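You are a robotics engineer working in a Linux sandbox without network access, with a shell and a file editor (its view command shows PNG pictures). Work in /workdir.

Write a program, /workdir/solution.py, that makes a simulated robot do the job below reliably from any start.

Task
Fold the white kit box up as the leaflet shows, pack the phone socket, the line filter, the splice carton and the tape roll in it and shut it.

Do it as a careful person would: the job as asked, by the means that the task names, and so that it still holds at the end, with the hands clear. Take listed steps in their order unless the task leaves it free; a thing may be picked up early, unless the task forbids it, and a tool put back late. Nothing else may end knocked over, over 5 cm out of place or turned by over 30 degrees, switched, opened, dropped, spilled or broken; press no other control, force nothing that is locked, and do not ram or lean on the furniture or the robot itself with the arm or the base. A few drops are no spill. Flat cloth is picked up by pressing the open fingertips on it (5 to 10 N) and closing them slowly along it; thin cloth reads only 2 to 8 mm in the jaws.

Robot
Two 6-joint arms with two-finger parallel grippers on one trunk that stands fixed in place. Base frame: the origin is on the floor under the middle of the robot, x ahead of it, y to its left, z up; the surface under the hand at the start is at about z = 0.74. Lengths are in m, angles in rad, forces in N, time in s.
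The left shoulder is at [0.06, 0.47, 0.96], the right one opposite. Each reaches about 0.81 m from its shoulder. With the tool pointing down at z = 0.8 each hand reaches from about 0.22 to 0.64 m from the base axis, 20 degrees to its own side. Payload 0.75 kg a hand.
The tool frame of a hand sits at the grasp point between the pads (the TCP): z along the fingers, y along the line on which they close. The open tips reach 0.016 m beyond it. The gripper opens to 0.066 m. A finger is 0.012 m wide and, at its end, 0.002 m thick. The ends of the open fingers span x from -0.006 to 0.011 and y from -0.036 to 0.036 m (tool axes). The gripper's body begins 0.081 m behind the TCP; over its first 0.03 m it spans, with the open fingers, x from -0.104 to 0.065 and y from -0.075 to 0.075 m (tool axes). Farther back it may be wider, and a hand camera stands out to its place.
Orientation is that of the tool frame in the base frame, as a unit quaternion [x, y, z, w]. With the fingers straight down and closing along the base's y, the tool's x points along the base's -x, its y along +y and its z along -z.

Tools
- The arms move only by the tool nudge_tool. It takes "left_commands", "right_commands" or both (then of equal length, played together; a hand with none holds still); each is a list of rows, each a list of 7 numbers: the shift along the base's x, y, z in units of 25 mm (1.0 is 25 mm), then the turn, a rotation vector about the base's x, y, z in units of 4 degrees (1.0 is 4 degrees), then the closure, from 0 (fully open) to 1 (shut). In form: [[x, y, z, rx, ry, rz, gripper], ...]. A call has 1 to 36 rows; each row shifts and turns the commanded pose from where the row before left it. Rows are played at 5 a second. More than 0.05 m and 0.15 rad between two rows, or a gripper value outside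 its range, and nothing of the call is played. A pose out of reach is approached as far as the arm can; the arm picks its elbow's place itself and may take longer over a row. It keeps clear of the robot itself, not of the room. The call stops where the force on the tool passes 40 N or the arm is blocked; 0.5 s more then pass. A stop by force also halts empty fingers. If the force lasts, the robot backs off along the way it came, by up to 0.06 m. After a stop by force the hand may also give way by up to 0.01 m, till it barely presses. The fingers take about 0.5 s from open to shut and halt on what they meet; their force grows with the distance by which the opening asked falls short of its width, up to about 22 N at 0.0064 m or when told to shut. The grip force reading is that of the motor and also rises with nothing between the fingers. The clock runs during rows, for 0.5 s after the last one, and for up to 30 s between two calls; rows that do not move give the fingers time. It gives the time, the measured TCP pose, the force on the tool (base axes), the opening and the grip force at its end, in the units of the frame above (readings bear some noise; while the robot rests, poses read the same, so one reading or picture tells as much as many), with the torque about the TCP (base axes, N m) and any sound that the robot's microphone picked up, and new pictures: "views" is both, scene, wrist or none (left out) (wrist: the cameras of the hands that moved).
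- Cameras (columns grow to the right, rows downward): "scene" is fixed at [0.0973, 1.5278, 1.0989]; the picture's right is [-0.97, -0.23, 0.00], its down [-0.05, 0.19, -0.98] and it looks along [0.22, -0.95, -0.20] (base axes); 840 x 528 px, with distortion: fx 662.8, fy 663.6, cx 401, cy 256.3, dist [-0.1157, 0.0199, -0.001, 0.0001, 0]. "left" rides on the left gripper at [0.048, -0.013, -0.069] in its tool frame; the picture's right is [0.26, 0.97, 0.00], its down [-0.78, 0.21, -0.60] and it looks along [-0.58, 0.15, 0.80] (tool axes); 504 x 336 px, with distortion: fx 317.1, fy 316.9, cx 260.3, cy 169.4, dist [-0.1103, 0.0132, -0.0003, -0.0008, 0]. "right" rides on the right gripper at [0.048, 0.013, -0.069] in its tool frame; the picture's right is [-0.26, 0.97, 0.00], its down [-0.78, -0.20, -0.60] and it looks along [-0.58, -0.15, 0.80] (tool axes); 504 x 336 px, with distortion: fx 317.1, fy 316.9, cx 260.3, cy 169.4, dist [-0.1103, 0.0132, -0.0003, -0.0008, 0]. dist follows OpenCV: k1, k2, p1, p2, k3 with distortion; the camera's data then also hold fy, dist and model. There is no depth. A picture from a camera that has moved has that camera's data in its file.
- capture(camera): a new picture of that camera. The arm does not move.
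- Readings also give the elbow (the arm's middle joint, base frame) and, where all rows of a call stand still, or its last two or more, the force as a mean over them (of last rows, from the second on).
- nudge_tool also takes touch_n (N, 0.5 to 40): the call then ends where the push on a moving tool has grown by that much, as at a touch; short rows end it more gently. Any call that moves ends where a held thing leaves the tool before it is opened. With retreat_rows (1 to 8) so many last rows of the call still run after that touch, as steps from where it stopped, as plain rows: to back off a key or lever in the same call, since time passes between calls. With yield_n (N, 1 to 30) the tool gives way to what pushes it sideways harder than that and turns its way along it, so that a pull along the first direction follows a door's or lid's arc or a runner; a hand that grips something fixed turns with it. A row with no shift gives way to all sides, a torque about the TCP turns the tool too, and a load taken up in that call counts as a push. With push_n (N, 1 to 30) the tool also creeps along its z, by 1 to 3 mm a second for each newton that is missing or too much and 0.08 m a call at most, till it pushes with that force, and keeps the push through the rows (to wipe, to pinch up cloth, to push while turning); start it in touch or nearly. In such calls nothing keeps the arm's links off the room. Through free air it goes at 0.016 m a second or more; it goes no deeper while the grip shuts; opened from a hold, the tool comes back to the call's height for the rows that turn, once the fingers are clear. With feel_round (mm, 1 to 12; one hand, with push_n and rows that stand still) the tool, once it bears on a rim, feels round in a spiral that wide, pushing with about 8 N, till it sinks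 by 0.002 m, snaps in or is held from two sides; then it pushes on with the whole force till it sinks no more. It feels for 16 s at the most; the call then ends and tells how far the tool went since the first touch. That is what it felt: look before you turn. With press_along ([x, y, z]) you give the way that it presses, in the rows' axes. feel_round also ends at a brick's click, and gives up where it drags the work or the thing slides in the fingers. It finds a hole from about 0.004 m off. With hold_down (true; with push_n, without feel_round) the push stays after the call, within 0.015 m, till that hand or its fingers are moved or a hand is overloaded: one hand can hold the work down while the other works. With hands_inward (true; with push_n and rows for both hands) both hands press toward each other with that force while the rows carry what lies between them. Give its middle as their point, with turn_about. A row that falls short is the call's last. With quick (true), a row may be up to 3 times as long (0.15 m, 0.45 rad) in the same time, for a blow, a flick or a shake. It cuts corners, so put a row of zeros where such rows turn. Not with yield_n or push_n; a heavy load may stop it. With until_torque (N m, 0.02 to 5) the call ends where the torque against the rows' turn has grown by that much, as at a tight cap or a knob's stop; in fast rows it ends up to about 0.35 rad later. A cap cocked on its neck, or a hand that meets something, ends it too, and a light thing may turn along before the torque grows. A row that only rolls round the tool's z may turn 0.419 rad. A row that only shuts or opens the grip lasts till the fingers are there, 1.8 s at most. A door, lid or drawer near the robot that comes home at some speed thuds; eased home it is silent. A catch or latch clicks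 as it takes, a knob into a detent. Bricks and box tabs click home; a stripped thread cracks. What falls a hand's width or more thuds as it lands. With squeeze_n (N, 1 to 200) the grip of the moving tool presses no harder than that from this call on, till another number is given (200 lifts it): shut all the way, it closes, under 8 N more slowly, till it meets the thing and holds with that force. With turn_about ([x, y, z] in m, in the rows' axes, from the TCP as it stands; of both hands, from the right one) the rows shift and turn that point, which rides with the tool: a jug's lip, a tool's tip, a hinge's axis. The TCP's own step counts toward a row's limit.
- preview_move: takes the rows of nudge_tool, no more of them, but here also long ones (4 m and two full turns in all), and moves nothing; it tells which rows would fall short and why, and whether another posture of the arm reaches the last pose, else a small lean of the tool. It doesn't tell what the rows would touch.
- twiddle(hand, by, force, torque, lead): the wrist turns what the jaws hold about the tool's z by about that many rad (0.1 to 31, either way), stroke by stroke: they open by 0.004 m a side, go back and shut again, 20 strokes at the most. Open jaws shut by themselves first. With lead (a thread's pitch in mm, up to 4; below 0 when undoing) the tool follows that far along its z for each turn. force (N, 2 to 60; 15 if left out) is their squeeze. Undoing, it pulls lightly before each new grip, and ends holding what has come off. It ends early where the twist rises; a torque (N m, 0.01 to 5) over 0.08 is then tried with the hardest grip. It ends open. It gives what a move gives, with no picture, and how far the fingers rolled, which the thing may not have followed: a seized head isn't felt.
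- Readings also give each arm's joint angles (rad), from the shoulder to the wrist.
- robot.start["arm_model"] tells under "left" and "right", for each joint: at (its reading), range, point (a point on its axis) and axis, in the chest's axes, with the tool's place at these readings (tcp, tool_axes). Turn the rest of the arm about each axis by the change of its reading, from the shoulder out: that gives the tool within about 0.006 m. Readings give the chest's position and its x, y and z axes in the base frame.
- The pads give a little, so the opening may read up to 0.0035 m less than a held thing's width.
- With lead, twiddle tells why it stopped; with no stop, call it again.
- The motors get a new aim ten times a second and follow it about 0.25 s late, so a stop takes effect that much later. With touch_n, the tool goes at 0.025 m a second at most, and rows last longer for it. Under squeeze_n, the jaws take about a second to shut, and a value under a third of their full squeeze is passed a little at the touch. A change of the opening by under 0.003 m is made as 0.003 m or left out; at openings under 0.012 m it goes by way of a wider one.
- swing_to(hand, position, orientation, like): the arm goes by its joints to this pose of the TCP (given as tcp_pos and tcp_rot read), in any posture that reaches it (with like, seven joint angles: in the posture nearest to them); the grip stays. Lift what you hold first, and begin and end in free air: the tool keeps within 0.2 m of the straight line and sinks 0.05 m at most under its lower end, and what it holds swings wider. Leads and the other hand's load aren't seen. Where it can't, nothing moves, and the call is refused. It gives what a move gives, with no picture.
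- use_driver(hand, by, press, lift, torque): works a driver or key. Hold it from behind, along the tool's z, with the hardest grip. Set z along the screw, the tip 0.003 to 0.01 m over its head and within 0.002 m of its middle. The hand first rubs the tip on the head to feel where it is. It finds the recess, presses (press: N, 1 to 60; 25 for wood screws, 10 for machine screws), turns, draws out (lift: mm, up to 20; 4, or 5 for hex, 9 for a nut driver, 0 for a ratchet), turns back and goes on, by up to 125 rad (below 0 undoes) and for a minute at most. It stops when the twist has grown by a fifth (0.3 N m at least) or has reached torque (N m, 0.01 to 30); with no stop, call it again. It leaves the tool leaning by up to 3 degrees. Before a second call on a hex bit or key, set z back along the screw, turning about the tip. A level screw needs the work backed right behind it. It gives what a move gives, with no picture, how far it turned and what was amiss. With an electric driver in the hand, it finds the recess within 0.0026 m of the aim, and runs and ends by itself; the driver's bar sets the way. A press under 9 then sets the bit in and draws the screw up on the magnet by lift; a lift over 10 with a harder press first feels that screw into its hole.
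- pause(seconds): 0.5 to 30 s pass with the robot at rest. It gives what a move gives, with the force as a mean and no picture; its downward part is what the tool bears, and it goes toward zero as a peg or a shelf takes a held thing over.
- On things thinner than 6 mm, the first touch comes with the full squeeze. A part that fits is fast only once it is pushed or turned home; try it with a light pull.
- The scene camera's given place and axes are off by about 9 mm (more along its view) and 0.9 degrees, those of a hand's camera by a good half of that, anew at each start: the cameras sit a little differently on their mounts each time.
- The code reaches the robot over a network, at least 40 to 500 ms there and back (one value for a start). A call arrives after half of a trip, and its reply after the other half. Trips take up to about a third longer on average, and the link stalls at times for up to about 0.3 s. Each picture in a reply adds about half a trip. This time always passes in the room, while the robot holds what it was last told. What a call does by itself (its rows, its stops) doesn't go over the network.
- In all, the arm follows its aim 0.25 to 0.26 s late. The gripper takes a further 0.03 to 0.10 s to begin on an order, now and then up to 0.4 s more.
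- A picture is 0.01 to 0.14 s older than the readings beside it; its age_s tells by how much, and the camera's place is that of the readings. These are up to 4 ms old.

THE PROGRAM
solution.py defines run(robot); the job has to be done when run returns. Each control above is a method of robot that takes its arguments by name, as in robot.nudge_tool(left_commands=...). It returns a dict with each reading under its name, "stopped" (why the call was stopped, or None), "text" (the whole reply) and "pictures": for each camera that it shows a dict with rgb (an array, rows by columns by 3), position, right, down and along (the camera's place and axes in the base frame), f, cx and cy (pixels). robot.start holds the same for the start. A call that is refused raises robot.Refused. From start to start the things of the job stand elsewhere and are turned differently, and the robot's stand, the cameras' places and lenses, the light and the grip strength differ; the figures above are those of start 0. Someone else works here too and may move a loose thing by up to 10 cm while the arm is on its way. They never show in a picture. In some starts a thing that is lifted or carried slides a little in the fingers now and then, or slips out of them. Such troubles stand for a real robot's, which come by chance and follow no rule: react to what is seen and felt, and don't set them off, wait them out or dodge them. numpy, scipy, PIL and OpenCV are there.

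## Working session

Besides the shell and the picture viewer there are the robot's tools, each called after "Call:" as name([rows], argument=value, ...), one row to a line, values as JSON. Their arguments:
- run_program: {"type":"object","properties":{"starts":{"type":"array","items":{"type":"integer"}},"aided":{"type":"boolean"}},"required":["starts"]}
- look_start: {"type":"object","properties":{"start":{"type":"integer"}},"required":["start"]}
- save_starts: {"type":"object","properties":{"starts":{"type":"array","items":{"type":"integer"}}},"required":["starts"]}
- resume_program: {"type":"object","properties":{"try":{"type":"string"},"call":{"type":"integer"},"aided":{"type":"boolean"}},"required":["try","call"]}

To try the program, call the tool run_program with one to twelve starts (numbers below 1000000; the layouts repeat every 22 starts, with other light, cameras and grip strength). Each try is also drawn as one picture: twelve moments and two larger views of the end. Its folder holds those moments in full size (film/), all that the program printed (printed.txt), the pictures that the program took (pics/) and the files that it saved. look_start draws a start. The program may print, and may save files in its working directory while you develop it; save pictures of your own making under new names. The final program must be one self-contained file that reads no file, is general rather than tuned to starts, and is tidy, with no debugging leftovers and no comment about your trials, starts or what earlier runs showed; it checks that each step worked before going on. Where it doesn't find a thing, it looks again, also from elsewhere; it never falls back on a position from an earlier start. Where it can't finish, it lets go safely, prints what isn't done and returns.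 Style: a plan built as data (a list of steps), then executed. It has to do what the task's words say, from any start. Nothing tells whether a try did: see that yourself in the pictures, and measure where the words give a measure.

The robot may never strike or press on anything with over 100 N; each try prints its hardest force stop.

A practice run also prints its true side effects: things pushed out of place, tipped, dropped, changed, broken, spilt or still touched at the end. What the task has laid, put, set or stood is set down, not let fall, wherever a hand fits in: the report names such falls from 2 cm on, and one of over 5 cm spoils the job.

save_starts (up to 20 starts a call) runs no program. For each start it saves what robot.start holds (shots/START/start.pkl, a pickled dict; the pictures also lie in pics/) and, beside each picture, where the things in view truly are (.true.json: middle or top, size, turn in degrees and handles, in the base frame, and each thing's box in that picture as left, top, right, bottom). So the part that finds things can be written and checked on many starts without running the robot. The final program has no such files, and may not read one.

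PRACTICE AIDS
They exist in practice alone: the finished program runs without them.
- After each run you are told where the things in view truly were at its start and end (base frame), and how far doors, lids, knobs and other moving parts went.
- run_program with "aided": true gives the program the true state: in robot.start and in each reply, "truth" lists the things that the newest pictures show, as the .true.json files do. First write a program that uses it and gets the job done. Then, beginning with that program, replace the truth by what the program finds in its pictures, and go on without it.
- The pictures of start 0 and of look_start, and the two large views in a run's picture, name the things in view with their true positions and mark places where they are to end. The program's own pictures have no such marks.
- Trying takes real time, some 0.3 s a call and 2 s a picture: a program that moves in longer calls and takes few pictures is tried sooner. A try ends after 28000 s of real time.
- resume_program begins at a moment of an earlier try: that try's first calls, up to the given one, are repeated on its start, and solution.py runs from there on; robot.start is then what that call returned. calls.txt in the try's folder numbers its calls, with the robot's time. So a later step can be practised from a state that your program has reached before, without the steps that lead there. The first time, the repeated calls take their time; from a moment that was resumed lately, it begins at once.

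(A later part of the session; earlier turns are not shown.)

Call:
run_program(starts=[660,661,662,663,664,665,666,667,668,669,670,671])

```text
start 660: the program ran to its end; ended at 1642 s after 619 calls; force stops 0; side effects: none; picture: runs/071_start660/film.png
truly, at the start (base frame, m): white kit box middle [0.441, 0.353, 0.741], turned 50.0 degrees; phone socket middle [0.381, 0.015, 0.752], turned -127.0 degrees; white kit box inside top [0.44, 0.354, 0.742], turned 50.0 degrees; line filter middle [0.464, -0.051, 0.751], turned 79.0 degrees; splice carton middle [0.352, 0.113, 0.752], turned -99.0 degrees; tape roll middle [0.558, 0.056, 0.749], turned -12.0 degrees; white kit box left side middle [0.366, 0.263, 0.741], turned to -0.0 degrees (shut 90.0, open 0.0); white kit box left back ear middle [0.274, 0.34, 0.741], turned to -0.0 degrees (shut 90.0, open 0.0); white kit box left front ear middle [0.46, 0.186, 0.741], turned to 0.0 degrees (shut 90.0, open 0.0); white kit box back wall middle [0.348, 0.43, 0.741], turned to -0.1 degrees (shut 90.0, open 0.0); white kit box front wall middle [0.534, 0.276, 0.741], turned to 0.0 degrees (shut 90.0, open 0.0); white kit box wall top middle [0.555, 0.258, 0.741], turned to -0.0 degrees (shut 90.0, open 0.0); white kit box left lid wing middle [0.186, 0.424, 0.741], turned to 0.0 degrees (shut 90.0, open 0.0); white kit box inner wall middle [0.577, 0.24, 0.741], turned to -0.0 degrees (shut 90.0, open 0.0); white kit box right side middle [0.516, 0.443, 0.741], turned to -0.0 degrees (shut 90.0, open 0.0); white kit box lid middle [0.258, 0.505, 0.741], turned to 0.1 degrees (shut 90.0, open 0.0)
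truly, at the end (base frame, m): white kit box back wall middle [0.386, 0.222, 0.767], turned to 87.8 degrees (shut 90.0, open 0.0); white kit box lid middle [0.385, 0.132, 0.79], turned to 94.1 degrees (shut 90.0, open 0.0); white kit box left lid wing middle [0.297, 0.13, 0.769], turned to 89.2 degrees (shut 90.0, open 0.0); white kit box left side middle [0.294, 0.128, 0.767], turned to 90.9 degrees (shut 90.0, open 0.0); white kit box right lid wing middle [0.47, 0.127, 0.769], turned to 97.1 degrees (shut 90.0, open 0.0); white kit box right side middle [0.476, 0.125, 0.767], turned to 90.2 degrees (shut 90.0, open 0.0); white kit box wall top middle [0.384, 0.034, 0.793], turned to 95.9 degrees (shut 90.0, open 0.0); white kit box lid flap middle [0.384, 0.04, 0.765], turned to 85.8 degrees (shut 90.0, open 0.0); white kit box inner wall middle [0.384, 0.037, 0.767], turned to 83.3 degrees (shut 90.0, open 0.0)
truly, parts that move: white kit box left side turns from 90 (shut) to 0 (open) degrees: -0 at the start, -0 to 145.4 on the way, 90.9 at the end; white kit box left back ear turns from 90 (shut) to 0 (open) degrees: -0 at the start, -17.1 to 143.1 on the way, 89.5 at the end; white kit box left front ear turns from 90 (shut) to 0 (open) degrees: 0 at the start, -17.1 to 135.7 on the way, 89.6 at the end; white kit box back wall turns from 90 (shut) to 0 (open) degrees: -0.1 at the start, -1.1 to 90.5 on the way, 87.8 at the end; white kit box front wall turns from 90 (shut) to 0 (open) degrees: 0 at the start, -0.1 to 93.3 on the way, 89.5 at the end; white kit box wall top turns from 90 (shut) to 0 (open) degrees: -0 at the start, -0.1 to 102.2 on the way, 95.9 at the end; white kit box left lid wing turns from 90 (shut) to 0 (open) degrees: 0 at the start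, 0 to 168.5 on the way, 89.2 at the end; white kit box inner wall turns from 90 (shut) to 0 (open) degrees: -0 at the start, -0.1 to 107 on the way, 83.3 at the end
way clear for the blank: the line filter is no longer under the hand
The box is folded, packed and shut.

start 661: the program ran to its end; ended at 1642 s after 588 calls; force stops 2, the hardest at 40 N; side effects: none; picture: runs/071_start661/film.png
truly, at the start (base frame, m): white kit box middle [0.35, 0.159, 0.741], turned 11.0 degrees; phone socket middle [0.456, -0.096, 0.752], turned -75.0 degrees; white kit box inside top [0.35, 0.16, 0.742], turned 11.0 degrees; line filter middle [0.557, -0.015, 0.751], turned 107.0 degrees; splice carton middle [0.31, -0.12, 0.752], turned 74.0 degrees; tape roll middle [0.549, -0.149, 0.749], turned -177.0 degrees; white kit box inner wall middle [0.385, -0.015, 0.741], turned to -0.0 degrees (shut 90.0, open 0.0); white kit box wall top middle [0.38, 0.012, 0.741], turned to -0.0 degrees (shut 90.0, open 0.0); white kit box left front ear middle [0.26, 0.017, 0.741], turned to -0.0 degrees (shut 90.0, open 0.0); white kit box front wall middle [0.374, 0.04, 0.741], turned to -0.0 degrees (shut 90.0, open 0.0); white kit box back wall middle [0.326, 0.277, 0.741], turned to -0.0 degrees (shut 90.0, open 0.0); white kit box right side middle [0.465, 0.182, 0.741], turned to 0.0 degrees (shut 90.0, open 0.0); white kit box right back ear middle [0.441, 0.299, 0.741], turned to 0.0 degrees (shut 90.0, open 0.0); white kit box left side middle [0.235, 0.136, 0.741], turned to 0.0 degrees (shut 90.0, open 0.0); white kit box left back ear middle [0.212, 0.253, 0.741], turned to 0.0 degrees (shut 90.0, open 0.0); white kit box right front ear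 middle [0.489, 0.062, 0.741], turned to -0.0 degrees (shut 90.0, open 0.0)
truly, at the end (base frame, m): white kit box middle [0.386, 0.127, 0.741], turned -1.0 degrees; phone socket middle [0.483, 0.588, 0.752], turned -62.0 degrees; white kit box inside top [0.386, 0.128, 0.742], turned -1.0 degrees; line filter middle [0.378, 0.625, 0.751], turned 119.0 degrees; splice carton middle [0.449, 0.685, 0.752], turned 87.0 degrees; tape roll middle [0.549, -0.149, 0.749], turned -177.0 degrees; white kit box left lid wing middle [0.306, 0.371, 0.762], turned to 94.4 degrees (shut 90.0, open 0.0); white kit box lid flap middle [0.394, 0.464, 0.761], turned to 66.9 degrees (shut 90.0, open 0.0); white kit box lid middle [0.392, 0.365, 0.741], turned to 0.0 degrees (shut 90.0, open 0.0); white kit box left back ear middle [0.321, 0.223, 0.771], turned to 86.5 degrees (shut 90.0, open 0.0); white kit box right lid wing middle [0.479, 0.367, 0.762], turned to 91.4 degrees (shut 90.0, open 0.0); white kit box back wall middle [0.389, 0.248, 0.741], turned to -0.0 degrees (shut 90.0, open 0.0); white kit box right back ear middle [0.456, 0.22, 0.771], turned to 86.3 degrees (shut 90.0, open 0.0); white kit box left side middle [0.291, 0.129, 0.767], turned to 81.0 degrees (shut 90.0, open 0.0); white kit box right side middle [0.482, 0.125, 0.767], turned to 80.3 degrees (shut 90.0, open 0.0); white kit box left front ear middle [0.317, 0.03, 0.771], turned to 77.8 degrees (shut 90.0, open 0.0)
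truly, parts that move: white kit box inner wall turns from 90 (shut) to 0 (open) degrees: -0 at the start, -0.1 to 106.9 on the way, 56.5 at the end; white kit box wall top turns from 90 (shut) to 0 (open) degrees: -0 at the start, -0.1 to 101 on the way, 51.4 at the end; white kit box left front ear turns from 90 (shut) to 0 (open) degrees: -0 at the start, -18.5 to 136.1 on the way, 77.8 at the end; white kit box front wall turns from 90 (shut) to 0 (open) degrees: -0 at the start, -0.1 to 93.7 on the way, 42.5 at the end; white kit box back wall turns from 90 (shut) to 0 (open) degrees: -0 at the start, -0.9 to 6 on the way, -0 at the end; white kit box right side turns from 90 (shut) to 0 (open) degrees: 0 at the start, 0 to 145.6 on the way, 80.3 at the end; white kit box right back ear turns from 90 (shut) to 0 (open) degrees: 0 at the start, -15.2 to 144.2 on the way, 86.3 at the end; white kit box left side turns from 90 (shut) to 0 (open) degrees: 0 at the start, 0 to 145.9 on the way, 81 at the end
inner wall rolled and its tabs home: a move was stopped: stopped in row 5 (right hand): the force on the tool passed its limit at 40 N (the readings are from after the stop); the commanded pose is now the measured one
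back ears in: the box is not to be made out
Not done: back ears in; back wall and lid up; phone socket packed; line filter packed; splice carton packed; tape roll packed; all four seen in the box; lid still up; lid shut

start 662: the program ran to its end; ended at 1717 s after 613 calls; force stops 0; side effects: none; picture: runs/071_start662/film.png
truly, at the start (base frame, m): white kit box middle [0.411, 0.174, 0.741], turned 37.0 degrees; phone socket middle [0.328, -0.153, 0.752], turned -175.0 degrees; white kit box inside top [0.41, 0.175, 0.742], turned 37.0 degrees; line filter middle [0.454, -0.099, 0.751], turned 161.0 degrees; splice carton middle [0.603, -0.187, 0.752], turned -37.0 degrees; tape roll middle [0.553, -0.097, 0.749], turned -158.0 degrees; white kit box left side middle [0.317, 0.104, 0.741], turned to 0.0 degrees (shut 90.0, open 0.0); white kit box left front ear middle [0.389, 0.007, 0.741], turned to -0.0 degrees (shut 90.0, open 0.0); white kit box front wall middle [0.483, 0.077, 0.741], turned to -0.0 degrees (shut 90.0, open 0.0); white kit box left back ear middle [0.246, 0.201, 0.741], turned to 0.0 degrees (shut 90.0, open 0.0); white kit box wall top middle [0.5, 0.054, 0.741], turned to -0.0 degrees (shut 90.0, open 0.0); white kit box back wall middle [0.339, 0.271, 0.741], turned to -0.0 degrees (shut 90.0, open 0.0); white kit box inner wall middle [0.516, 0.032, 0.741], turned to -0.0 degrees (shut 90.0, open 0.0); white kit box right side middle [0.505, 0.244, 0.741], turned to -0.0 degrees (shut 90.0, open 0.0); white kit box right front ear middle [0.577, 0.146, 0.741], turned to -0.0 degrees (shut 90.0, open 0.0); white kit box right back ear middle [0.433, 0.34, 0.741], turned to 0.0 degrees (shut 90.0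, open 0.0)
truly, at the end (base frame, m): white kit box middle [0.38, 0.138, 0.741], turned 0.0 degrees; white kit box back wall middle [0.381, 0.234, 0.767], turned to 87.8 degrees (shut 90.0, open 0.0); white kit box lid middle [0.38, 0.144, 0.79], turned to 94.1 degrees (shut 90.0, open 0.0); white kit box left side middle [0.29, 0.139, 0.767], turned to 90.6 degrees (shut 90.0, open 0.0); white kit box right lid wing middle [0.466, 0.14, 0.769], turned to 95.0 degrees (shut 90.0, open 0.0); white kit box right side middle [0.471, 0.138, 0.767], turned to 90.7 degrees (shut 90.0, open 0.0); white kit box wall top middle [0.38, 0.046, 0.793], turned to 91.0 degrees (shut 90.0, open 0.0); white kit box lid flap middle [0.38, 0.052, 0.765], turned to 85.8 degrees (shut 90.0, open 0.0); white kit box inner wall middle [0.38, 0.048, 0.767], turned to 88.2 degrees (shut 90.0, open 0.0); white kit box front wall middle [0.38, 0.043, 0.767], turned to 89.5 degrees (shut 90.0, open 0.0)
truly, parts that move: white kit box left side turns from 90 (shut) to 0 (open) degrees: 0 at the start, 0 to 144.2 on the way, 90.6 at the end; white kit box left front ear turns from 90 (shut) to 0 (open) degrees: -0 at the start, -12.7 to 135 on the way, 89.6 at the end; white kit box front wall turns from 90 (shut) to 0 (open) degrees: -0 at the start, -0.2 to 93.3 on the way, 89.5 at the end; white kit box left back ear turns from 90 (shut) to 0 (open) degrees: 0 at the start, -12.7 to 141.7 on the way, 89.5 at the end; white kit box wall top turns from 90 (shut) to 0 (open) degrees: -0 at the start, -0 to 101.7 on the way, 91 at the end; white kit box back wall turns from 90 (shut) to 0 (open) degrees: -0 at the start, -1.1 to 90.5 on the way, 87.8 at the end; white kit box inner wall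 turns from 90 (shut) to 0 (open) degrees: -0 at the start, -0 to 106.8 on the way, 88.2 at the end; white kit box right side turns from 90 (shut) to 0 (open) degrees: -0 at the start, -0 to 145.7 on the way, 90.7 at the end
The box is folded, packed and shut.

start 663: the program ran to its end; ended at 2062 s after 611 calls; force stops 0; side effects: none; picture: runs/071_start663/film.png
truly, at the start (base frame, m): white kit box middle [0.48, 0.017, 0.741], turned 5.0 degrees; phone socket middle [0.362, -0.23, 0.752], turned -29.0 degrees; white kit box inside top [0.48, 0.018, 0.742], turned 5.0 degrees; line filter middle [0.44, -0.242, 0.751], turned -89.0 degrees; splice carton middle [0.613, -0.266, 0.752], turned -68.0 degrees; tape roll middle [0.515, -0.204, 0.751], turned 107.0 degrees; white kit box left side middle [0.364, 0.006, 0.741], turned to -0.0 degrees (shut 90.0, open 0.0); white kit box left back ear middle [0.354, 0.126, 0.741], turned to 0.0 degrees (shut 90.0, open 0.0); white kit box back wall middle [0.47, 0.137, 0.741], turned to 0.0 degrees (shut 90.0, open 0.0); white kit box left front ear middle [0.374, -0.115, 0.741], turned to -0.0 degrees (shut 90.0, open 0.0); white kit box left lid wing middle [0.351, 0.248, 0.741], turned to 0.0 degrees (shut 90.0, open 0.0); white kit box front wall middle [0.491, -0.104, 0.741], turned to 0.0 degrees (shut 90.0, open 0.0); white kit box lid middle [0.46, 0.253, 0.741], turned to 0.0 degrees (shut 90.0, open 0.0); white kit box inner wall middle [0.496, -0.16, 0.741], turned to 0.0 degrees (shut 90.0, open 0.0); white kit box wall top middle [0.493, -0.132, 0.741], turned to -0.0 degrees (shut 90.0, open 0.0); white kit box right side middle [0.597, 0.027, 0.741], turned to 0.0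 degrees (shut 90.0, open 0.0)
truly, at the end (base frame, m): white kit box middle [0.381, 0.11, 0.741], turned 0.0 degrees; white kit box left back ear middle [0.318, 0.203, 0.767], turned to 89.5 degrees (shut 90.0, open 0.0); white kit box back wall middle [0.381, 0.206, 0.767], turned to 87.8 degrees (shut 90.0, open 0.0); white kit box lid middle [0.381, 0.116, 0.79], turned to 94.1 degrees (shut 90.0, open 0.0); white kit box left lid wing middle [0.293, 0.113, 0.769], turned to 89.5 degrees (shut 90.0, open 0.0); white kit box left side middle [0.29, 0.111, 0.767], turned to 89.8 degrees (shut 90.0, open 0.0); white kit box right lid wing middle [0.466, 0.112, 0.769], turned to 97.1 degrees (shut 90.0, open 0.0); white kit box right side middle [0.472, 0.11, 0.767], turned to 89.8 degrees (shut 90.0, open 0.0); white kit box wall top middle [0.381, 0.018, 0.793], turned to 95.8 degrees (shut 90.0, open 0.0); white kit box left front ear middle [0.319, 0.018, 0.767], turned to 89.6 degrees (shut 90.0, open 0.0)
truly, parts that move: white kit box left side turns from 90 (shut) to 0 (open) degrees: -0 at the start, -0 to 145.6 on the way, 89.8 at the end; white kit box left back ear turns from 90 (shut) to 0 (open) degrees: 0 at the start, -15.4 to 134 on the way, 89.5 at the end; white kit box back wall turns from 90 (shut) to 0 (open) degrees: 0 at the start, -3.1 to 90.5 on the way, 87.8 at the end; white kit box left front ear turns from 90 (shut) to 0 (open) degrees: -0 at the start, -15.5 to 137.4 on the way, 89.6 at the end; white kit box left lid wing turns from 90 (shut) to 0 (open) degrees: 0 at the start, 0 to 172 on the way, 89.5 at the end; white kit box front wall turns from 90 (shut) to 0 (open) degrees: 0 at the start, -0.1 to 92.5 on the way,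 89.5 at the end; white kit box lid turns from 90 (shut) to 0 (open) degrees: 0 at the start, -9.5 to 94.1 on the way, 94.1 at the end; white kit box inner wall turns from 90 (shut) to 0 (open) degrees: 0 at the start, -0.1 to 106.9 on the way, 83.4 at the end
line filter packed: the line filter is no longer under the hand
The box is folded, packed and shut.

start 664: the program ran to its end; ended at 1595 s after 577 calls; force stops 0; side effects: none; picture: runs/071_start664/film.png
truly, at the start (base frame, m): white kit box middle [0.393, 0.123, 0.741], turned 7.0 degrees; phone socket middle [0.303, -0.153, 0.752], turned -78.0 degrees; white kit box inside top [0.393, 0.124, 0.742], turned 7.0 degrees; line filter middle [0.388, -0.164, 0.751], turned 77.0 degrees; splice carton middle [0.464, -0.142, 0.752], turned -90.0 degrees; tape roll middle [0.576, -0.137, 0.749], turned -141.0 degrees; white kit box inner wall middle [0.415, -0.053, 0.741], turned to -0.0 degrees (shut 90.0, open 0.0); white kit box left side middle [0.277, 0.108, 0.741], turned to 0.0 degrees (shut 90.0, open 0.0); white kit box wall top middle [0.412, -0.025, 0.741], turned to -0.0 degrees (shut 90.0, open 0.0); white kit box left front ear middle [0.292, -0.012, 0.741], turned to -0.0 degrees (shut 90.0, open 0.0); white kit box left back ear middle [0.262, 0.228, 0.741], turned to 0.0 degrees (shut 90.0, open 0.0); white kit box front wall middle [0.408, 0.003, 0.741], turned to -0.0 degrees (shut 90.0, open 0.0); white kit box back wall middle [0.378, 0.243, 0.741], turned to -0.0 degrees (shut 90.0, open 0.0); white kit box right front ear middle [0.524, 0.017, 0.741], turned to -0.0 degrees (shut 90.0, open 0.0); white kit box right side middle [0.509, 0.138, 0.741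], turned to 0.0 degrees (shut 90.0, open 0.0); white kit box left lid wing middle [0.255, 0.349, 0.741], turned to 0.0 degrees (shut 90.0, open 0.0)
truly, at the end (base frame, m): white kit box inside top [0.386, 0.139, 0.742], turned -1.0 degrees; white kit box back wall middle [0.388, 0.233, 0.767], turned to 87.8 degrees (shut 90.0, open 0.0); white kit box lid middle [0.386, 0.143, 0.79], turned to 94.1 degrees (shut 90.0, open 0.0); white kit box left lid wing middle [0.298, 0.142, 0.769], turned to 90.0 degrees (shut 90.0, open 0.0); white kit box left side middle [0.295, 0.139, 0.767], turned to 91.3 degrees (shut 90.0, open 0.0); white kit box right lid wing middle [0.472, 0.138, 0.769], turned to 93.9 degrees (shut 90.0, open 0.0); white kit box right side middle [0.477, 0.135, 0.767], turned to 90.2 degrees (shut 90.0, open 0.0); white kit box wall top middle [0.384, 0.045, 0.793], turned to 89.0 degrees (shut 90.0, open 0.0); white kit box lid flap middle [0.384, 0.051, 0.765], turned to 85.8 degrees (shut 90.0, open 0.0); white kit box inner wall middle [0.384, 0.048, 0.767], turned to 90.2 degrees (shut 90.0, open 0.0)
truly, parts that move: white kit box inner wall turns from 90 (shut) to 0 (open) degrees: -0 at the start, -0.1 to 106.5 on the way, 90.2 at the end; white kit box left side turns from 90 (shut) to 0 (open) degrees: 0 at the start, 0 to 147.4 on the way, 91.3 at the end; white kit box wall top turns from 90 (shut) to 0 (open) degrees: -0 at the start, -0.1 to 101.7 on the way, 89 at the end; white kit box left front ear turns from 90 (shut) to 0 (open) degrees: -0 at the start, -20.1 to 136.7 on the way, 89.6 at the end; white kit box left back ear turns from 90 (shut) to 0 (open) degrees: 0 at the start, -20 to 139.7 on the way, 89.6 at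 the end; white kit box front wall turns from 90 (shut) to 0 (open) degrees: -0 at the start, -0.1 to 93.2 on the way, 89.5 at the end; white kit box back wall turns from 90 (shut) to 0 (open) degrees: -0 at the start, -2.7 to 90.5 on the way, 87.8 at the end; white kit box right front ear turns from 90 (shut) to 0 (open) degrees: -0 at the start, -18.2 to 136.9 on the way, 89.6 at the end
line filter packed: the line filter is no longer under the hand
The box is folded, packed and shut.

start 665: the program ran to its end; ended at 1624 s after 573 calls; force stops 0; side effects: none; picture: runs/071_start665/film.png
truly, at the start (base frame, m): white kit box middle [0.453, 0.145, 0.741], turned 34.0 degrees; phone socket middle [0.323, -0.105, 0.752], turned -93.0 degrees; white kit box inside top [0.453, 0.146, 0.742], turned 34.0 degrees; line filter middle [0.395, -0.134, 0.751], turned -83.0 degrees; splice carton middle [0.553, -0.152, 0.752], turned 166.0 degrees; tape roll middle [0.647, -0.081, 0.749], turned -137.0 degrees; white kit box back wall middle [0.385, 0.244, 0.741], turned to -0.0 degrees (shut 90.0, open 0.0); white kit box left back ear middle [0.289, 0.178, 0.741], turned to 0.0 degrees (shut 90.0, open 0.0); white kit box left side middle [0.357, 0.079, 0.741], turned to 0.0 degrees (shut 90.0, open 0.0); white kit box right back ear middle [0.482, 0.31, 0.741], turned to 0.0 degrees (shut 90.0, open 0.0); white kit box lid middle [0.319, 0.341, 0.741], turned to 0.0 degrees (shut 90.0, open 0.0); white kit box right side middle [0.55, 0.211, 0.741], turned to 0.0 degrees (shut 90.0, open 0.0); white kit box left lid wing middle [0.227, 0.283, 0.741], turned to 0.0 degrees (shut 90.0, open 0.0); white kit box front wall middle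 [0.522, 0.045, 0.741], turned to -0.0 degrees (shut 90.0, open 0.0); white kit box left front ear middle [0.426, -0.021, 0.741], turned to -0.0 degrees (shut 90.0, open 0.0); white kit box wall top middle [0.538, 0.022, 0.741], turned to -0.0 degrees (shut 90.0, open 0.0)
truly, at the end (base frame, m): white kit box back wall middle [0.385, 0.237, 0.767], turned to 88.2 degrees (shut 90.0, open 0.0); white kit box lid middle [0.385, 0.146, 0.79], turned to 93.5 degrees (shut 90.0, open 0.0); white kit box left lid wing middle [0.298, 0.143, 0.769], turned to 90.0 degrees (shut 90.0, open 0.0); white kit box left side middle [0.294, 0.141, 0.767], turned to 90.2 degrees (shut 90.0, open 0.0); white kit box right lid wing middle [0.472, 0.143, 0.769], turned to 92.0 degrees (shut 90.0, open 0.0); white kit box right side middle [0.476, 0.141, 0.767], turned to 90.5 degrees (shut 90.0, open 0.0); white kit box wall top middle [0.385, 0.049, 0.793], turned to 87.8 degrees (shut 90.0, open 0.0); white kit box lid flap middle [0.385, 0.055, 0.766], turned to 86.5 degrees (shut 90.0, open 0.0); white kit box inner wall middle [0.385, 0.051, 0.768], turned to 91.4 degrees (shut 90.0, open 0.0); white kit box front wall middle [0.385, 0.046, 0.767], turned to 89.5 degrees (shut 90.0, open 0.0)
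truly, parts that move: white kit box back wall turns from 90 (shut) to 0 (open) degrees: -0 at the start, -0.9 to 90.5 on the way, 88.2 at the end; white kit box left back ear turns from 90 (shut) to 0 (open) degrees: 0 at the start, -16.8 to 141.3 on the way, 89.5 at the end; white kit box left side turns from 90 (shut) to 0 (open) degrees: 0 at the start, 0 to 145.7 on the way, 90.2 at the end; white kit box right back ear turns from 90 (shut) to 0 (open) degrees: 0 at the start, -13.7 to 141.6 on the way, 89.5 at the end; white kit box lid turns from 90 (shut) to 0 (open) degrees: 0 at the start, -4.3 to 93.5 on the way, 93.5 at the end; white kit box right side turns from 90 (shut) to 0 (open) degrees: 0 at the start, 0 to 144.8 on the way, 90.5 at the end; white kit box left lid wing turns from 90 (shut) to 0 (open) degrees: 0 at the start, 0 to 171.3 on the way, 90 at the end; white kit box front wall turns from 90 (shut) to 0 (open) degrees: -0 at the start, -0.1 to 94.3 on the way, 89.5 at the end
The box is folded, packed and shut.

start 666: the program ran to its end; ended at 1706 s after 608 calls; force stops 0; side effects: none; picture: runs/071_start666/film.png
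truly, at the start (base frame, m): white kit box middle [0.453, 0.129, 0.741], turned 18.0 degrees; phone socket middle [0.299, -0.13, 0.752], turned 124.0 degrees; white kit box inside top [0.452, 0.13, 0.742], turned 18.0 degrees; line filter middle [0.373, -0.137, 0.751], turned -89.0 degrees; splice carton middle [0.46, -0.155, 0.752], turned 2.0 degrees; tape roll middle [0.632, -0.13, 0.749], turned 70.0 degrees; white kit box left side middle [0.341, 0.092, 0.741], turned to 0.0 degrees (shut 90.0, open 0.0); white kit box left front ear middle [0.38, -0.023, 0.741], turned to -0.0 degrees (shut 90.0, open 0.0); white kit box left back ear middle [0.304, 0.206, 0.741], turned to 0.0 degrees (shut 90.0, open 0.0); white kit box front wall middle [0.49, 0.014, 0.741], turned to -0.0 degrees (shut 90.0, open 0.0); white kit box wall top middle [0.499, -0.013, 0.741], turned to -0.0 degrees (shut 90.0, open 0.0); white kit box back wall middle [0.415, 0.243, 0.741], turned to -0.0 degrees (shut 90.0, open 0.0); white kit box inner wall middle [0.508, -0.039, 0.741], turned to -0.0 degrees (shut 90.0, open 0.0); white kit box right side middle [0.564, 0.166, 0.741], turned to 0.0 degrees (shut 90.0, open 0.0); white kit box left lid wing middle [0.274, 0.324, 0.741], turned to 0.0 degrees (shut 90.0, open 0.0); white kit box right front ear middle [0.602, 0.05, 0.741], turned to -0.0 degrees (shut 90.0, open 0.0)
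truly, at the end (base frame, m): white kit box middle [0.382, 0.119, 0.741], turned -2.0 degrees; white kit box back wall middle [0.385, 0.215, 0.767], turned to 87.8 degrees (shut 90.0, open 0.0); white kit box lid middle [0.382, 0.125, 0.79], turned to 94.1 degrees (shut 90.0, open 0.0); white kit box left lid wing middle [0.294, 0.125, 0.769], turned to 89.3 degrees (shut 90.0, open 0.0); white kit box left side middle [0.291, 0.123, 0.767], turned to 90.8 degrees (shut 90.0, open 0.0); white kit box right lid wing middle [0.467, 0.119, 0.769], turned to 95.4 degrees (shut 90.0, open 0.0); white kit box right side middle [0.472, 0.116, 0.767], turned to 90.2 degrees (shut 90.0, open 0.0); white kit box wall top middle [0.378, 0.027, 0.793], turned to 95.9 degrees (shut 90.0, open 0.0); white kit box lid flap middle [0.378, 0.033, 0.765], turned to 85.8 degrees (shut 90.0, open 0.0)
truly, parts that move: white kit box left side turns from 90 (shut) to 0 (open) degrees: 0 at the start, 0 to 141.1 on the way, 90.8 at the end; white kit box left front ear turns from 90 (shut) to 0 (open) degrees: -0 at the start, -8.2 to 136.1 on the way, 89.6 at the end; white kit box left back ear turns from 90 (shut) to 0 (open) degrees: 0 at the start, -11.7 to 140.7 on the way, 89.5 at the end; white kit box front wall turns from 90 (shut) to 0 (open) degrees: -0 at the start, -0.1 to 93.6 on the way, 89.5 at the end; white kit box wall top turns from 90 (shut) to 0 (open) degrees: -0 at the start, -0.1 to 101 on the way, 95.9 at the end; white kit box back wall turns from 90 (shut) to 0 (open) degrees: -0 at the start, -2.2 to 90.5 on the way, 87.8 at the end; white kit box inner wall turns from 90 (shut) to 0 (open) degrees: -0 at the start, -0.1 to 106.1 on the way, 83.3 at the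 end; white kit box right side turns from 90 (shut) to 0 (open) degrees: 0 at the start, 0 to 144.2 on the way, 90.2 at the end
The box is folded, packed and shut.

start 667: the program ran to its end; ended at 1808 s after 589 calls; force stops 0; side effects: none; picture: runs/071_start667/film.png
truly, at the start (base frame, m): white kit box middle [0.514, 0.222, 0.741], turned -15.0 degrees; phone socket middle [0.405, -0.055, 0.752], turned -1.0 degrees; white kit box inside top [0.514, 0.223, 0.742], turned -15.0 degrees; line filter middle [0.351, 0.026, 0.751], turned -33.0 degrees; splice carton middle [0.514, -0.051, 0.752], turned -98.0 degrees; tape roll middle [0.598, -0.104, 0.749], turned 145.0 degrees; white kit box left front ear middle [0.369, 0.136, 0.741], turned to 0.0 degrees (shut 90.0, open 0.0); white kit box left side middle [0.401, 0.253, 0.741], turned to -0.0 degrees (shut 90.0, open 0.0); white kit box front wall middle [0.482, 0.106, 0.741], turned to 0.0 degrees (shut 90.0, open 0.0); white kit box wall top middle [0.474, 0.078, 0.741], turned to -0.0 degrees (shut 90.0, open 0.0); white kit box inner wall middle [0.467, 0.051, 0.741], turned to -0.0 degrees (shut 90.0, open 0.0); white kit box left back ear middle [0.433, 0.369, 0.741], turned to -0.0 degrees (shut 90.0, open 0.0); white kit box back wall middle [0.546, 0.338, 0.741], turned to -0.1 degrees (shut 90.0, open 0.0); white kit box right front ear middle [0.594, 0.074, 0.741], turned to 0.0 degrees (shut 90.0, open 0.0); white kit box right side middle [0.627, 0.191, 0.741], turned to -0.0 degrees (shut 90.0, open 0.0); white kit box right back ear middle [0.658, 0.307, 0.741], turned to -0.0 degrees (shut 90.0, open 0.0)
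truly, at the end (base frame, m): white kit box inside top [0.385, 0.132, 0.742], turned 0.0 degrees; white kit box back wall middle [0.385, 0.226, 0.767], turned to 87.8 degrees (shut 90.0, open 0.0); white kit box lid middle [0.385, 0.136, 0.79], turned to 94.1 degrees (shut 90.0, open 0.0); white kit box left lid wing middle [0.297, 0.133, 0.769], turned to 89.4 degrees (shut 90.0, open 0.0); white kit box left side middle [0.295, 0.131, 0.767], turned to 91.1 degrees (shut 90.0, open 0.0); white kit box right lid wing middle [0.471, 0.133, 0.769], turned to 93.7 degrees (shut 90.0, open 0.0); white kit box right side middle [0.476, 0.13, 0.767], turned to 90.3 degrees (shut 90.0, open 0.0); white kit box wall top middle [0.385, 0.038, 0.793], turned to 90.5 degrees (shut 90.0, open 0.0); white kit box lid flap middle [0.385, 0.045, 0.765], turned to 85.8 degrees (shut 90.0, open 0.0); white kit box inner wall middle [0.385, 0.041, 0.767], turned to 88.7 degrees (shut 90.0, open 0.0)
truly, parts that move: white kit box left front ear turns from 90 (shut) to 0 (open) degrees: 0 at the start, -23.7 to 134.4 on the way, 89.6 at the end; white kit box left side turns from 90 (shut) to 0 (open) degrees: -0 at the start, -0 to 147.3 on the way, 91.1 at the end; white kit box front wall turns from 90 (shut) to 0 (open) degrees: 0 at the start, -0.1 to 92.7 on the way, 89.5 at the end; white kit box wall top turns from 90 (shut) to 0 (open) degrees: -0 at the start, -0.1 to 101.6 on the way, 90.5 at the end; white kit box inner wall turns from 90 (shut) to 0 (open) degrees: -0 at the start, -0.1 to 107.3 on the way, 88.7 at the end; white kit box left back ear turns from 90 (shut) to 0 (open) degrees: -0 at the start, -23.6 to 142 on the way, 89.5 at the end; white kit box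 back wall turns from 90 (shut) to 0 (open) degrees: -0.1 at the start, -2.9 to 90.5 on the way, 87.8 at the end; white kit box right front ear turns from 90 (shut) to 0 (open) degrees: 0 at the start, -13.7 to 136.6 on the way, 89.6 at the end
The box is folded, packed and shut.

start 668: the program ran to its end; ended at 1609 s after 562 calls; force stops 0; side effects: none; picture: runs/071_start668/film.png
truly, at the start (base frame, m): white kit box middle [0.468, 0.29, 0.741], turned -3.0 degrees; phone socket middle [0.363, -0.011, 0.752], turned -46.0 degrees; white kit box inside top [0.468, 0.291, 0.742], turned -3.0 degrees; line filter middle [0.476, -0.036, 0.751], turned 80.0 degrees; splice carton middle [0.377, -0.099, 0.752], turned -19.0 degrees; tape roll middle [0.56, -0.001, 0.749], turned -177.0 degrees; white kit box left front ear middle [0.346, 0.174, 0.741], turned to 0.0 degrees (shut 90.0, open 0.0); white kit box left side middle [0.351, 0.295, 0.741], turned to -0.0 degrees (shut 90.0, open 0.0); white kit box inner wall middle [0.46, 0.113, 0.741], turned to -0.0 degrees (shut 90.0, open 0.0); white kit box front wall middle [0.463, 0.169, 0.741], turned to 0.0 degrees (shut 90.0, open 0.0); white kit box wall top middle [0.462, 0.141, 0.741], turned to -0.0 degrees (shut 90.0, open 0.0); white kit box left back ear middle [0.357, 0.415, 0.741], turned to -0.0 degrees (shut 90.0, open 0.0); white kit box right front ear middle [0.579, 0.163, 0.741], turned to 0.0 degrees (shut 90.0, open 0.0); white kit box back wall middle [0.473, 0.411, 0.741], turned to -0.1 degrees (shut 90.0, open 0.0); white kit box right side middle [0.585, 0.285, 0.741], turned to -0.0 degrees (shut 90.0, open 0.0)
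truly, at the end (base frame, m): white kit box inside top [0.38, 0.13, 0.742], turned 0.0 degrees; white kit box back wall middle [0.379, 0.225, 0.767], turned to 88.4 degrees (shut 90.0, open 0.0); white kit box lid middle [0.38, 0.134, 0.79], turned to 93.5 degrees (shut 90.0, open 0.0); white kit box left lid wing middle [0.292, 0.13, 0.769], turned to 89.3 degrees (shut 90.0, open 0.0); white kit box left side middle [0.29, 0.129, 0.767], turned to 91.0 degrees (shut 90.0, open 0.0); white kit box right lid wing middle [0.466, 0.132, 0.769], turned to 94.2 degrees (shut 90.0, open 0.0); white kit box right side middle [0.471, 0.13, 0.767], turned to 91.0 degrees (shut 90.0, open 0.0); white kit box wall top middle [0.381, 0.037, 0.793], turned to 90.6 degrees (shut 90.0, open 0.0); white kit box lid flap middle [0.381, 0.043, 0.765], turned to 86.5 degrees (shut 90.0, open 0.0); white kit box inner wall middle [0.381, 0.04, 0.767], turned to 88.6 degrees (shut 90.0, open 0.0); white kit box front wall middle [0.381, 0.034, 0.767], turned to 89.5 degrees (shut 90.0, open 0.0)
truly, parts that move: white kit box left front ear turns from 90 (shut) to 0 (open) degrees: 0 at the start, -14.8 to 135.7 on the way, 89.6 at the end; white kit box left side turns from 90 (shut) to 0 (open) degrees: -0 at the start, -0 to 144.8 on the way, 91 at the end; white kit box inner wall turns from 90 (shut) to 0 (open) degrees: -0 at the start, -0.3 to 107.2 on the way, 88.6 at the end; white kit box front wall turns from 90 (shut) to 0 (open) degrees: 0 at the start, -0.1 to 93.4 on the way, 89.5 at the end; white kit box wall top turns from 90 (shut) to 0 (open) degrees: -0 at the start, -0.1 to 102.3 on the way, 90.6 at the end; white kit box left back ear turns from 90 (shut)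 to 0 (open) degrees: -0 at the start, -15.1 to 140.1 on the way, 89.6 at the end; white kit box right front ear turns from 90 (shut) to 0 (open) degrees: 0 at the start, -18.5 to 136.8 on the way, 89.6 at the end; white kit box back wall turns from 90 (shut) to 0 (open) degrees: -0.1 at the start, -1.8 to 90.5 on the way, 88.4 at the end
The box is folded, packed and shut.

start 669: the program ran to its end; ended at 1793 s after 577 calls; force stops 0; side effects: none; picture: runs/071_start669/film.png
truly, at the start (base frame, m): white kit box middle [0.455, 0.086, 0.741], turned 3.0 degrees; phone socket middle [0.317, -0.181, 0.752], turned 90.0 degrees; white kit box inside top [0.454, 0.087, 0.742], turned 3.0 degrees; line filter middle [0.4, -0.197, 0.751], turned -24.0 degrees; splice carton middle [0.52, -0.183, 0.752], turned -10.0 degrees; tape roll middle [0.672, -0.186, 0.749], turned -132.0 degrees; white kit box left side middle [0.338, 0.08, 0.741], turned to 0.0 degrees (shut 90.0, open 0.0); white kit box left front ear middle [0.345, -0.042, 0.741], turned to -0.0 degrees (shut 90.0, open 0.0); white kit box left back ear middle [0.331, 0.199, 0.741], turned to 0.0 degrees (shut 90.0, open 0.0); white kit box front wall middle [0.461, -0.034, 0.741], turned to -0.0 degrees (shut 90.0, open 0.0); white kit box wall top middle [0.463, -0.063, 0.741], turned to -0.0 degrees (shut 90.0, open 0.0); white kit box inner wall middle [0.464, -0.091, 0.741], turned to -0.0 degrees (shut 90.0, open 0.0); white kit box back wall middle [0.448, 0.207, 0.741], turned to -0.0 degrees (shut 90.0, open 0.0); white kit box right side middle [0.571, 0.093, 0.741], turned to 0.0 degrees (shut 90.0, open 0.0); white kit box left lid wing middle [0.333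, 0.321, 0.741], turned to 0.0 degrees (shut 90.0, open 0.0); white kit box right front ear middle [0.578, -0.029, 0.741], turned to -0.0 degrees (shut 90.0, open 0.0)
truly, at the end (base frame, m): white kit box back wall middle [0.383, 0.232, 0.767], turned to 88.7 degrees (shut 90.0, open 0.0); white kit box lid middle [0.381, 0.142, 0.79], turned to 93.2 degrees (shut 90.0, open 0.0); white kit box left side middle [0.29, 0.139, 0.767], turned to 90.9 degrees (shut 90.0, open 0.0); white kit box right lid wing middle [0.468, 0.137, 0.769], turned to 92.2 degrees (shut 90.0, open 0.0); white kit box right side middle [0.471, 0.135, 0.767], turned to 91.3 degrees (shut 90.0, open 0.0); white kit box wall top middle [0.379, 0.044, 0.793], turned to 89.5 degrees (shut 90.0, open 0.0); white kit box lid flap middle [0.379, 0.05, 0.765], turned to 86.8 degrees (shut 90.0, open 0.0); white kit box inner wall middle [0.379, 0.047, 0.767], turned to 89.7 degrees (shut 90.0, open 0.0); white kit box front wall middle [0.379, 0.042, 0.767], turned to 89.5 degrees (shut 90.0, open 0.0)
truly, parts that move: white kit box left side turns from 90 (shut) to 0 (open) degrees: 0 at the start, 0 to 147 on the way, 90.9 at the end; white kit box left front ear turns from 90 (shut) to 0 (open) degrees: -0 at the start, -18.4 to 134.3 on the way, 89.6 at the end; white kit box left back ear turns from 90 (shut) to 0 (open) degrees: 0 at the start, -18.3 to 141.9 on the way, 89.6 at the end; white kit box front wall turns from 90 (shut) to 0 (open) degrees: -0 at the start, -0.2 to 92.3 on the way, 89.5 at the end; white kit box wall top turns from 90 (shut) to 0 (open) degrees: -0 at the start, -0.1 to 101.4 on the way, 89.5 at the end; white kit box inner wall turns from 90 (shut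) to 0 (open) degrees: -0 at the start, -0.3 to 105.4 on the way, 89.7 at the end; white kit box back wall turns from 90 (shut) to 0 (open) degrees: -0 at the start, -1.6 to 90.5 on the way, 88.7 at the end; white kit box right side turns from 90 (shut) to 0 (open) degrees: 0 at the start, 0 to 145.8 on the way, 91.3 at the end
tape roll packed: the tape roll is no longer under the hand
The box is folded, packed and shut.

start 670: the program ran to its end; ended at 1663 s after 592 calls; force stops 0; side effects: none; picture: runs/071_start670/film.png
truly, at the start (base frame, m): white kit box middle [0.467, 0.276, 0.741], turned -24.0 degrees; phone socket middle [0.385, -0.071, 0.752], turned 0.0 degrees; white kit box inside top [0.467, 0.277, 0.742], turned -24.0 degrees; line filter middle [0.298, 0.017, 0.751], turned 160.0 degrees; splice carton middle [0.576, -0.058, 0.752], turned -45.0 degrees; tape roll middle [0.487, -0.157, 0.749], turned 109.0 degrees; white kit box front wall middle [0.418, 0.166, 0.741], turned to 0.0 degrees (shut 90.0, open 0.0); white kit box wall top middle [0.407, 0.14, 0.741], turned to -0.0 degrees (shut 90.0, open 0.0); white kit box left front ear middle [0.311, 0.212, 0.741], turned to 0.0 degrees (shut 90.0, open 0.0); white kit box inner wall middle [0.396, 0.114, 0.741], turned to -0.0 degrees (shut 90.0, open 0.0); white kit box left side middle [0.36, 0.323, 0.741], turned to -0.0 degrees (shut 90.0, open 0.0); white kit box right front ear middle [0.525, 0.118, 0.741], turned to 0.0 degrees (shut 90.0, open 0.0); white kit box right side middle [0.574, 0.229, 0.741], turned to -0.0 degrees (shut 90.0, open 0.0); white kit box back wall middle [0.516, 0.387, 0.741], turned to -0.1 degrees (shut 90.0, open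 0.0); white kit box left back ear middle [0.408, 0.433, 0.741], turned to -0.0 degrees (shut 90.0, open 0.0); white kit box right back ear middle [0.622, 0.339, 0.741], turned to -0.0 degrees (shut 90.0, open 0.0)
truly, at the end (base frame, m): white kit box middle [0.384, 0.127, 0.741], turned -1.0 degrees; white kit box back wall middle [0.386, 0.223, 0.767], turned to 87.8 degrees (shut 90.0, open 0.0); white kit box lid middle [0.384, 0.133, 0.791], turned to 93.3 degrees (shut 90.0, open 0.0); white kit box left lid wing middle [0.296, 0.131, 0.77], turned to 89.7 degrees (shut 90.0, open 0.0); white kit box left side middle [0.294, 0.129, 0.767], turned to 91.3 degrees (shut 90.0, open 0.0); white kit box right lid wing middle [0.47, 0.128, 0.77], turned to 94.2 degrees (shut 90.0, open 0.0); white kit box right side middle [0.475, 0.126, 0.767], turned to 90.7 degrees (shut 90.0, open 0.0); white kit box wall top middle [0.383, 0.035, 0.793], turned to 95.8 degrees (shut 90.0, open 0.0); white kit box lid flap middle [0.383, 0.041, 0.767], turned to 86.5 degrees (shut 90.0, open 0.0); white kit box inner wall middle [0.383, 0.038, 0.767], turned to 83.3 degrees (shut 90.0, open 0.0)
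truly, parts that move: white kit box front wall turns from 90 (shut) to 0 (open) degrees: 0 at the start, -0.1 to 93.4 on the way, 89.5 at the end; white kit box wall top turns from 90 (shut) to 0 (open) degrees: -0 at the start, -0.1 to 101.5 on the way, 95.8 at the end; white kit box left front ear turns from 90 (shut) to 0 (open) degrees: 0 at the start, -18.9 to 135.1 on the way, 89.6 at the end; white kit box inner wall turns from 90 (shut) to 0 (open) degrees: -0 at the start, -0.1 to 105.6 on the way, 83.3 at the end; white kit box left side turns from 90 (shut) to 0 (open) degrees: -0 at the start, -0 to 146.3 on the way, 91.3 at the end; white kit box right front ear turns from 90 (shut) to 0 (open) degrees: 0 at the start, -16.3 to 136.5 on the way, 89.6 at the end; white kit box right side turns from 90 (shut) to 0 (open) degrees: -0 at the start, -0 to 145 on the way, 90.7 at the end; white kit box back wall turns from 90 (shut) to 0 (open) degrees: -0.1 at the start, -3.4 to 90.5 on the way, 87.8 at the end
splice carton packed: the splice carton is not held as planned
splice carton packed: the splice carton is not held as planned
splice carton packed: the splice carton is not held as planned
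The box is folded, packed and shut.

start 671: the program ran to its end; ended at 1831 s after 620 calls; force stops 0; side effects: none; picture: runs/071_start671/film.png
truly, at the start (base frame, m): white kit box middle [0.419, 0.178, 0.741], turned 7.0 degrees; phone socket middle [0.296, -0.093, 0.752], turned -42.0 degrees; white kit box inside top [0.419, 0.18, 0.742], turned 7.0 degrees; line filter middle [0.399, -0.159, 0.751], turned -90.0 degrees; splice carton middle [0.618, -0.147, 0.752], turned -51.0 degrees; tape roll middle [0.528, -0.165, 0.749], turned 165.0 degrees; white kit box left side middle [0.303, 0.164, 0.741], turned to -0.0 degrees (shut 90.0, open 0.0); white kit box back wall middle [0.405, 0.298, 0.741], turned to -0.1 degrees (shut 90.0, open 0.0); white kit box left back ear middle [0.289, 0.284, 0.741], turned to -0.0 degrees (shut 90.0, open 0.0); white kit box front wall middle [0.434, 0.059, 0.741], turned to 0.0 degrees (shut 90.0, open 0.0); white kit box left front ear middle [0.318, 0.044, 0.741], turned to 0.0 degrees (shut 90.0, open 0.0); white kit box right side middle [0.536, 0.192, 0.741], turned to -0.0 degrees (shut 90.0, open 0.0); white kit box wall top middle [0.437, 0.03, 0.741], turned to -0.0 degrees (shut 90.0, open 0.0); white kit box right back ear middle [0.521, 0.311, 0.741], turned to -0.0 degrees (shut 90.0, open 0.0); white kit box inner wall middle [0.441, 0.003, 0.741], turned to -0.0 degrees (shut 90.0, open 0.0); white kit box right front ear middle [0.55, 0.072, 0.741], turned to 0.0 degrees (shut 90.0, open 0.0)
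truly, at the end (base frame, m): white kit box back wall middle [0.383, 0.215, 0.767], turned to 88.2 degrees (shut 90.0, open 0.0); white kit box lid middle [0.383, 0.125, 0.79], turned to 93.7 degrees (shut 90.0, open 0.0); white kit box left lid wing middle [0.295, 0.122, 0.769], turned to 89.2 degrees (shut 90.0, open 0.0); white kit box left side middle [0.292, 0.12, 0.767], turned to 89.9 degrees (shut 90.0, open 0.0); white kit box right lid wing middle [0.468, 0.121, 0.769], turned to 96.3 degrees (shut 90.0, open 0.0); white kit box right side middle [0.474, 0.119, 0.767], turned to 91.0 degrees (shut 90.0, open 0.0); white kit box wall top middle [0.382, 0.027, 0.793], turned to 95.7 degrees (shut 90.0, open 0.0); kit box leaflet middle [0.693, 0.274, 0.873], turned -93.0 degrees
truly, parts that move: white kit box left side turns from 90 (shut) to 0 (open) degrees: -0 at the start, -0 to 147.2 on the way, 89.9 at the end; white kit box back wall turns from 90 (shut) to 0 (open) degrees: -0.1 at the start, -0.8 to 90.5 on the way, 88.2 at the end; white kit box left back ear turns from 90 (shut) to 0 (open) degrees: -0 at the start, -19.5 to 142.8 on the way, 89.5 at the end; white kit box front wall turns from 90 (shut) to 0 (open) degrees: 0 at the start, -0.1 to 93.1 on the way, 89.5 at the end; white kit box left front ear turns from 90 (shut) to 0 (open) degrees: 0 at the start, -19.6 to 134.9 on the way, 89.6 at the end; white kit box right side turns from 90 (shut) to 0 (open) degrees: -0 at the start, -0 to 143.4 on the way, 91 at the end; white kit box wall top turns from 90 (shut) to 0 (open) degrees: -0 at the start, -0.1 to 103 on the way, 95.7 at the end; white kit box right back ear turns from 90 (shut) to 0 (open) degrees: -0 at the start, -13.6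 to 140.4 on the way, 89.5 at the end
The box is folded, packed and shut.
```

```bash
cd /workdir; cp solution.py old/solution_071.py; ls runs/071_start661 runs/071_start661/film; ls runs/071_start661/pics | wc -l; grep -n "click\|stopped\|heard" runs/071_start661/calls.txt | cut -c1-260 | head -20; tail -3 runs/071_start661/calls.txt | cut -c1-300
```

```text
runs/071_start661:
calls.txt
film
film.png
pics
printed.txt
solution.py

runs/071_start661/film:
00_0s.png
01_45s.png
02_108s.png
03_163s.png
04_264s.png
05_375s.png
06_577s.png
07_797s.png
08_989s.png
09_1159s.png
10_1440s.png
11_1642s.png
296
586 1625.5 s nudge_tool
587 1632.6 s nudge_tool
588 1641.6 s nudge_tool
```

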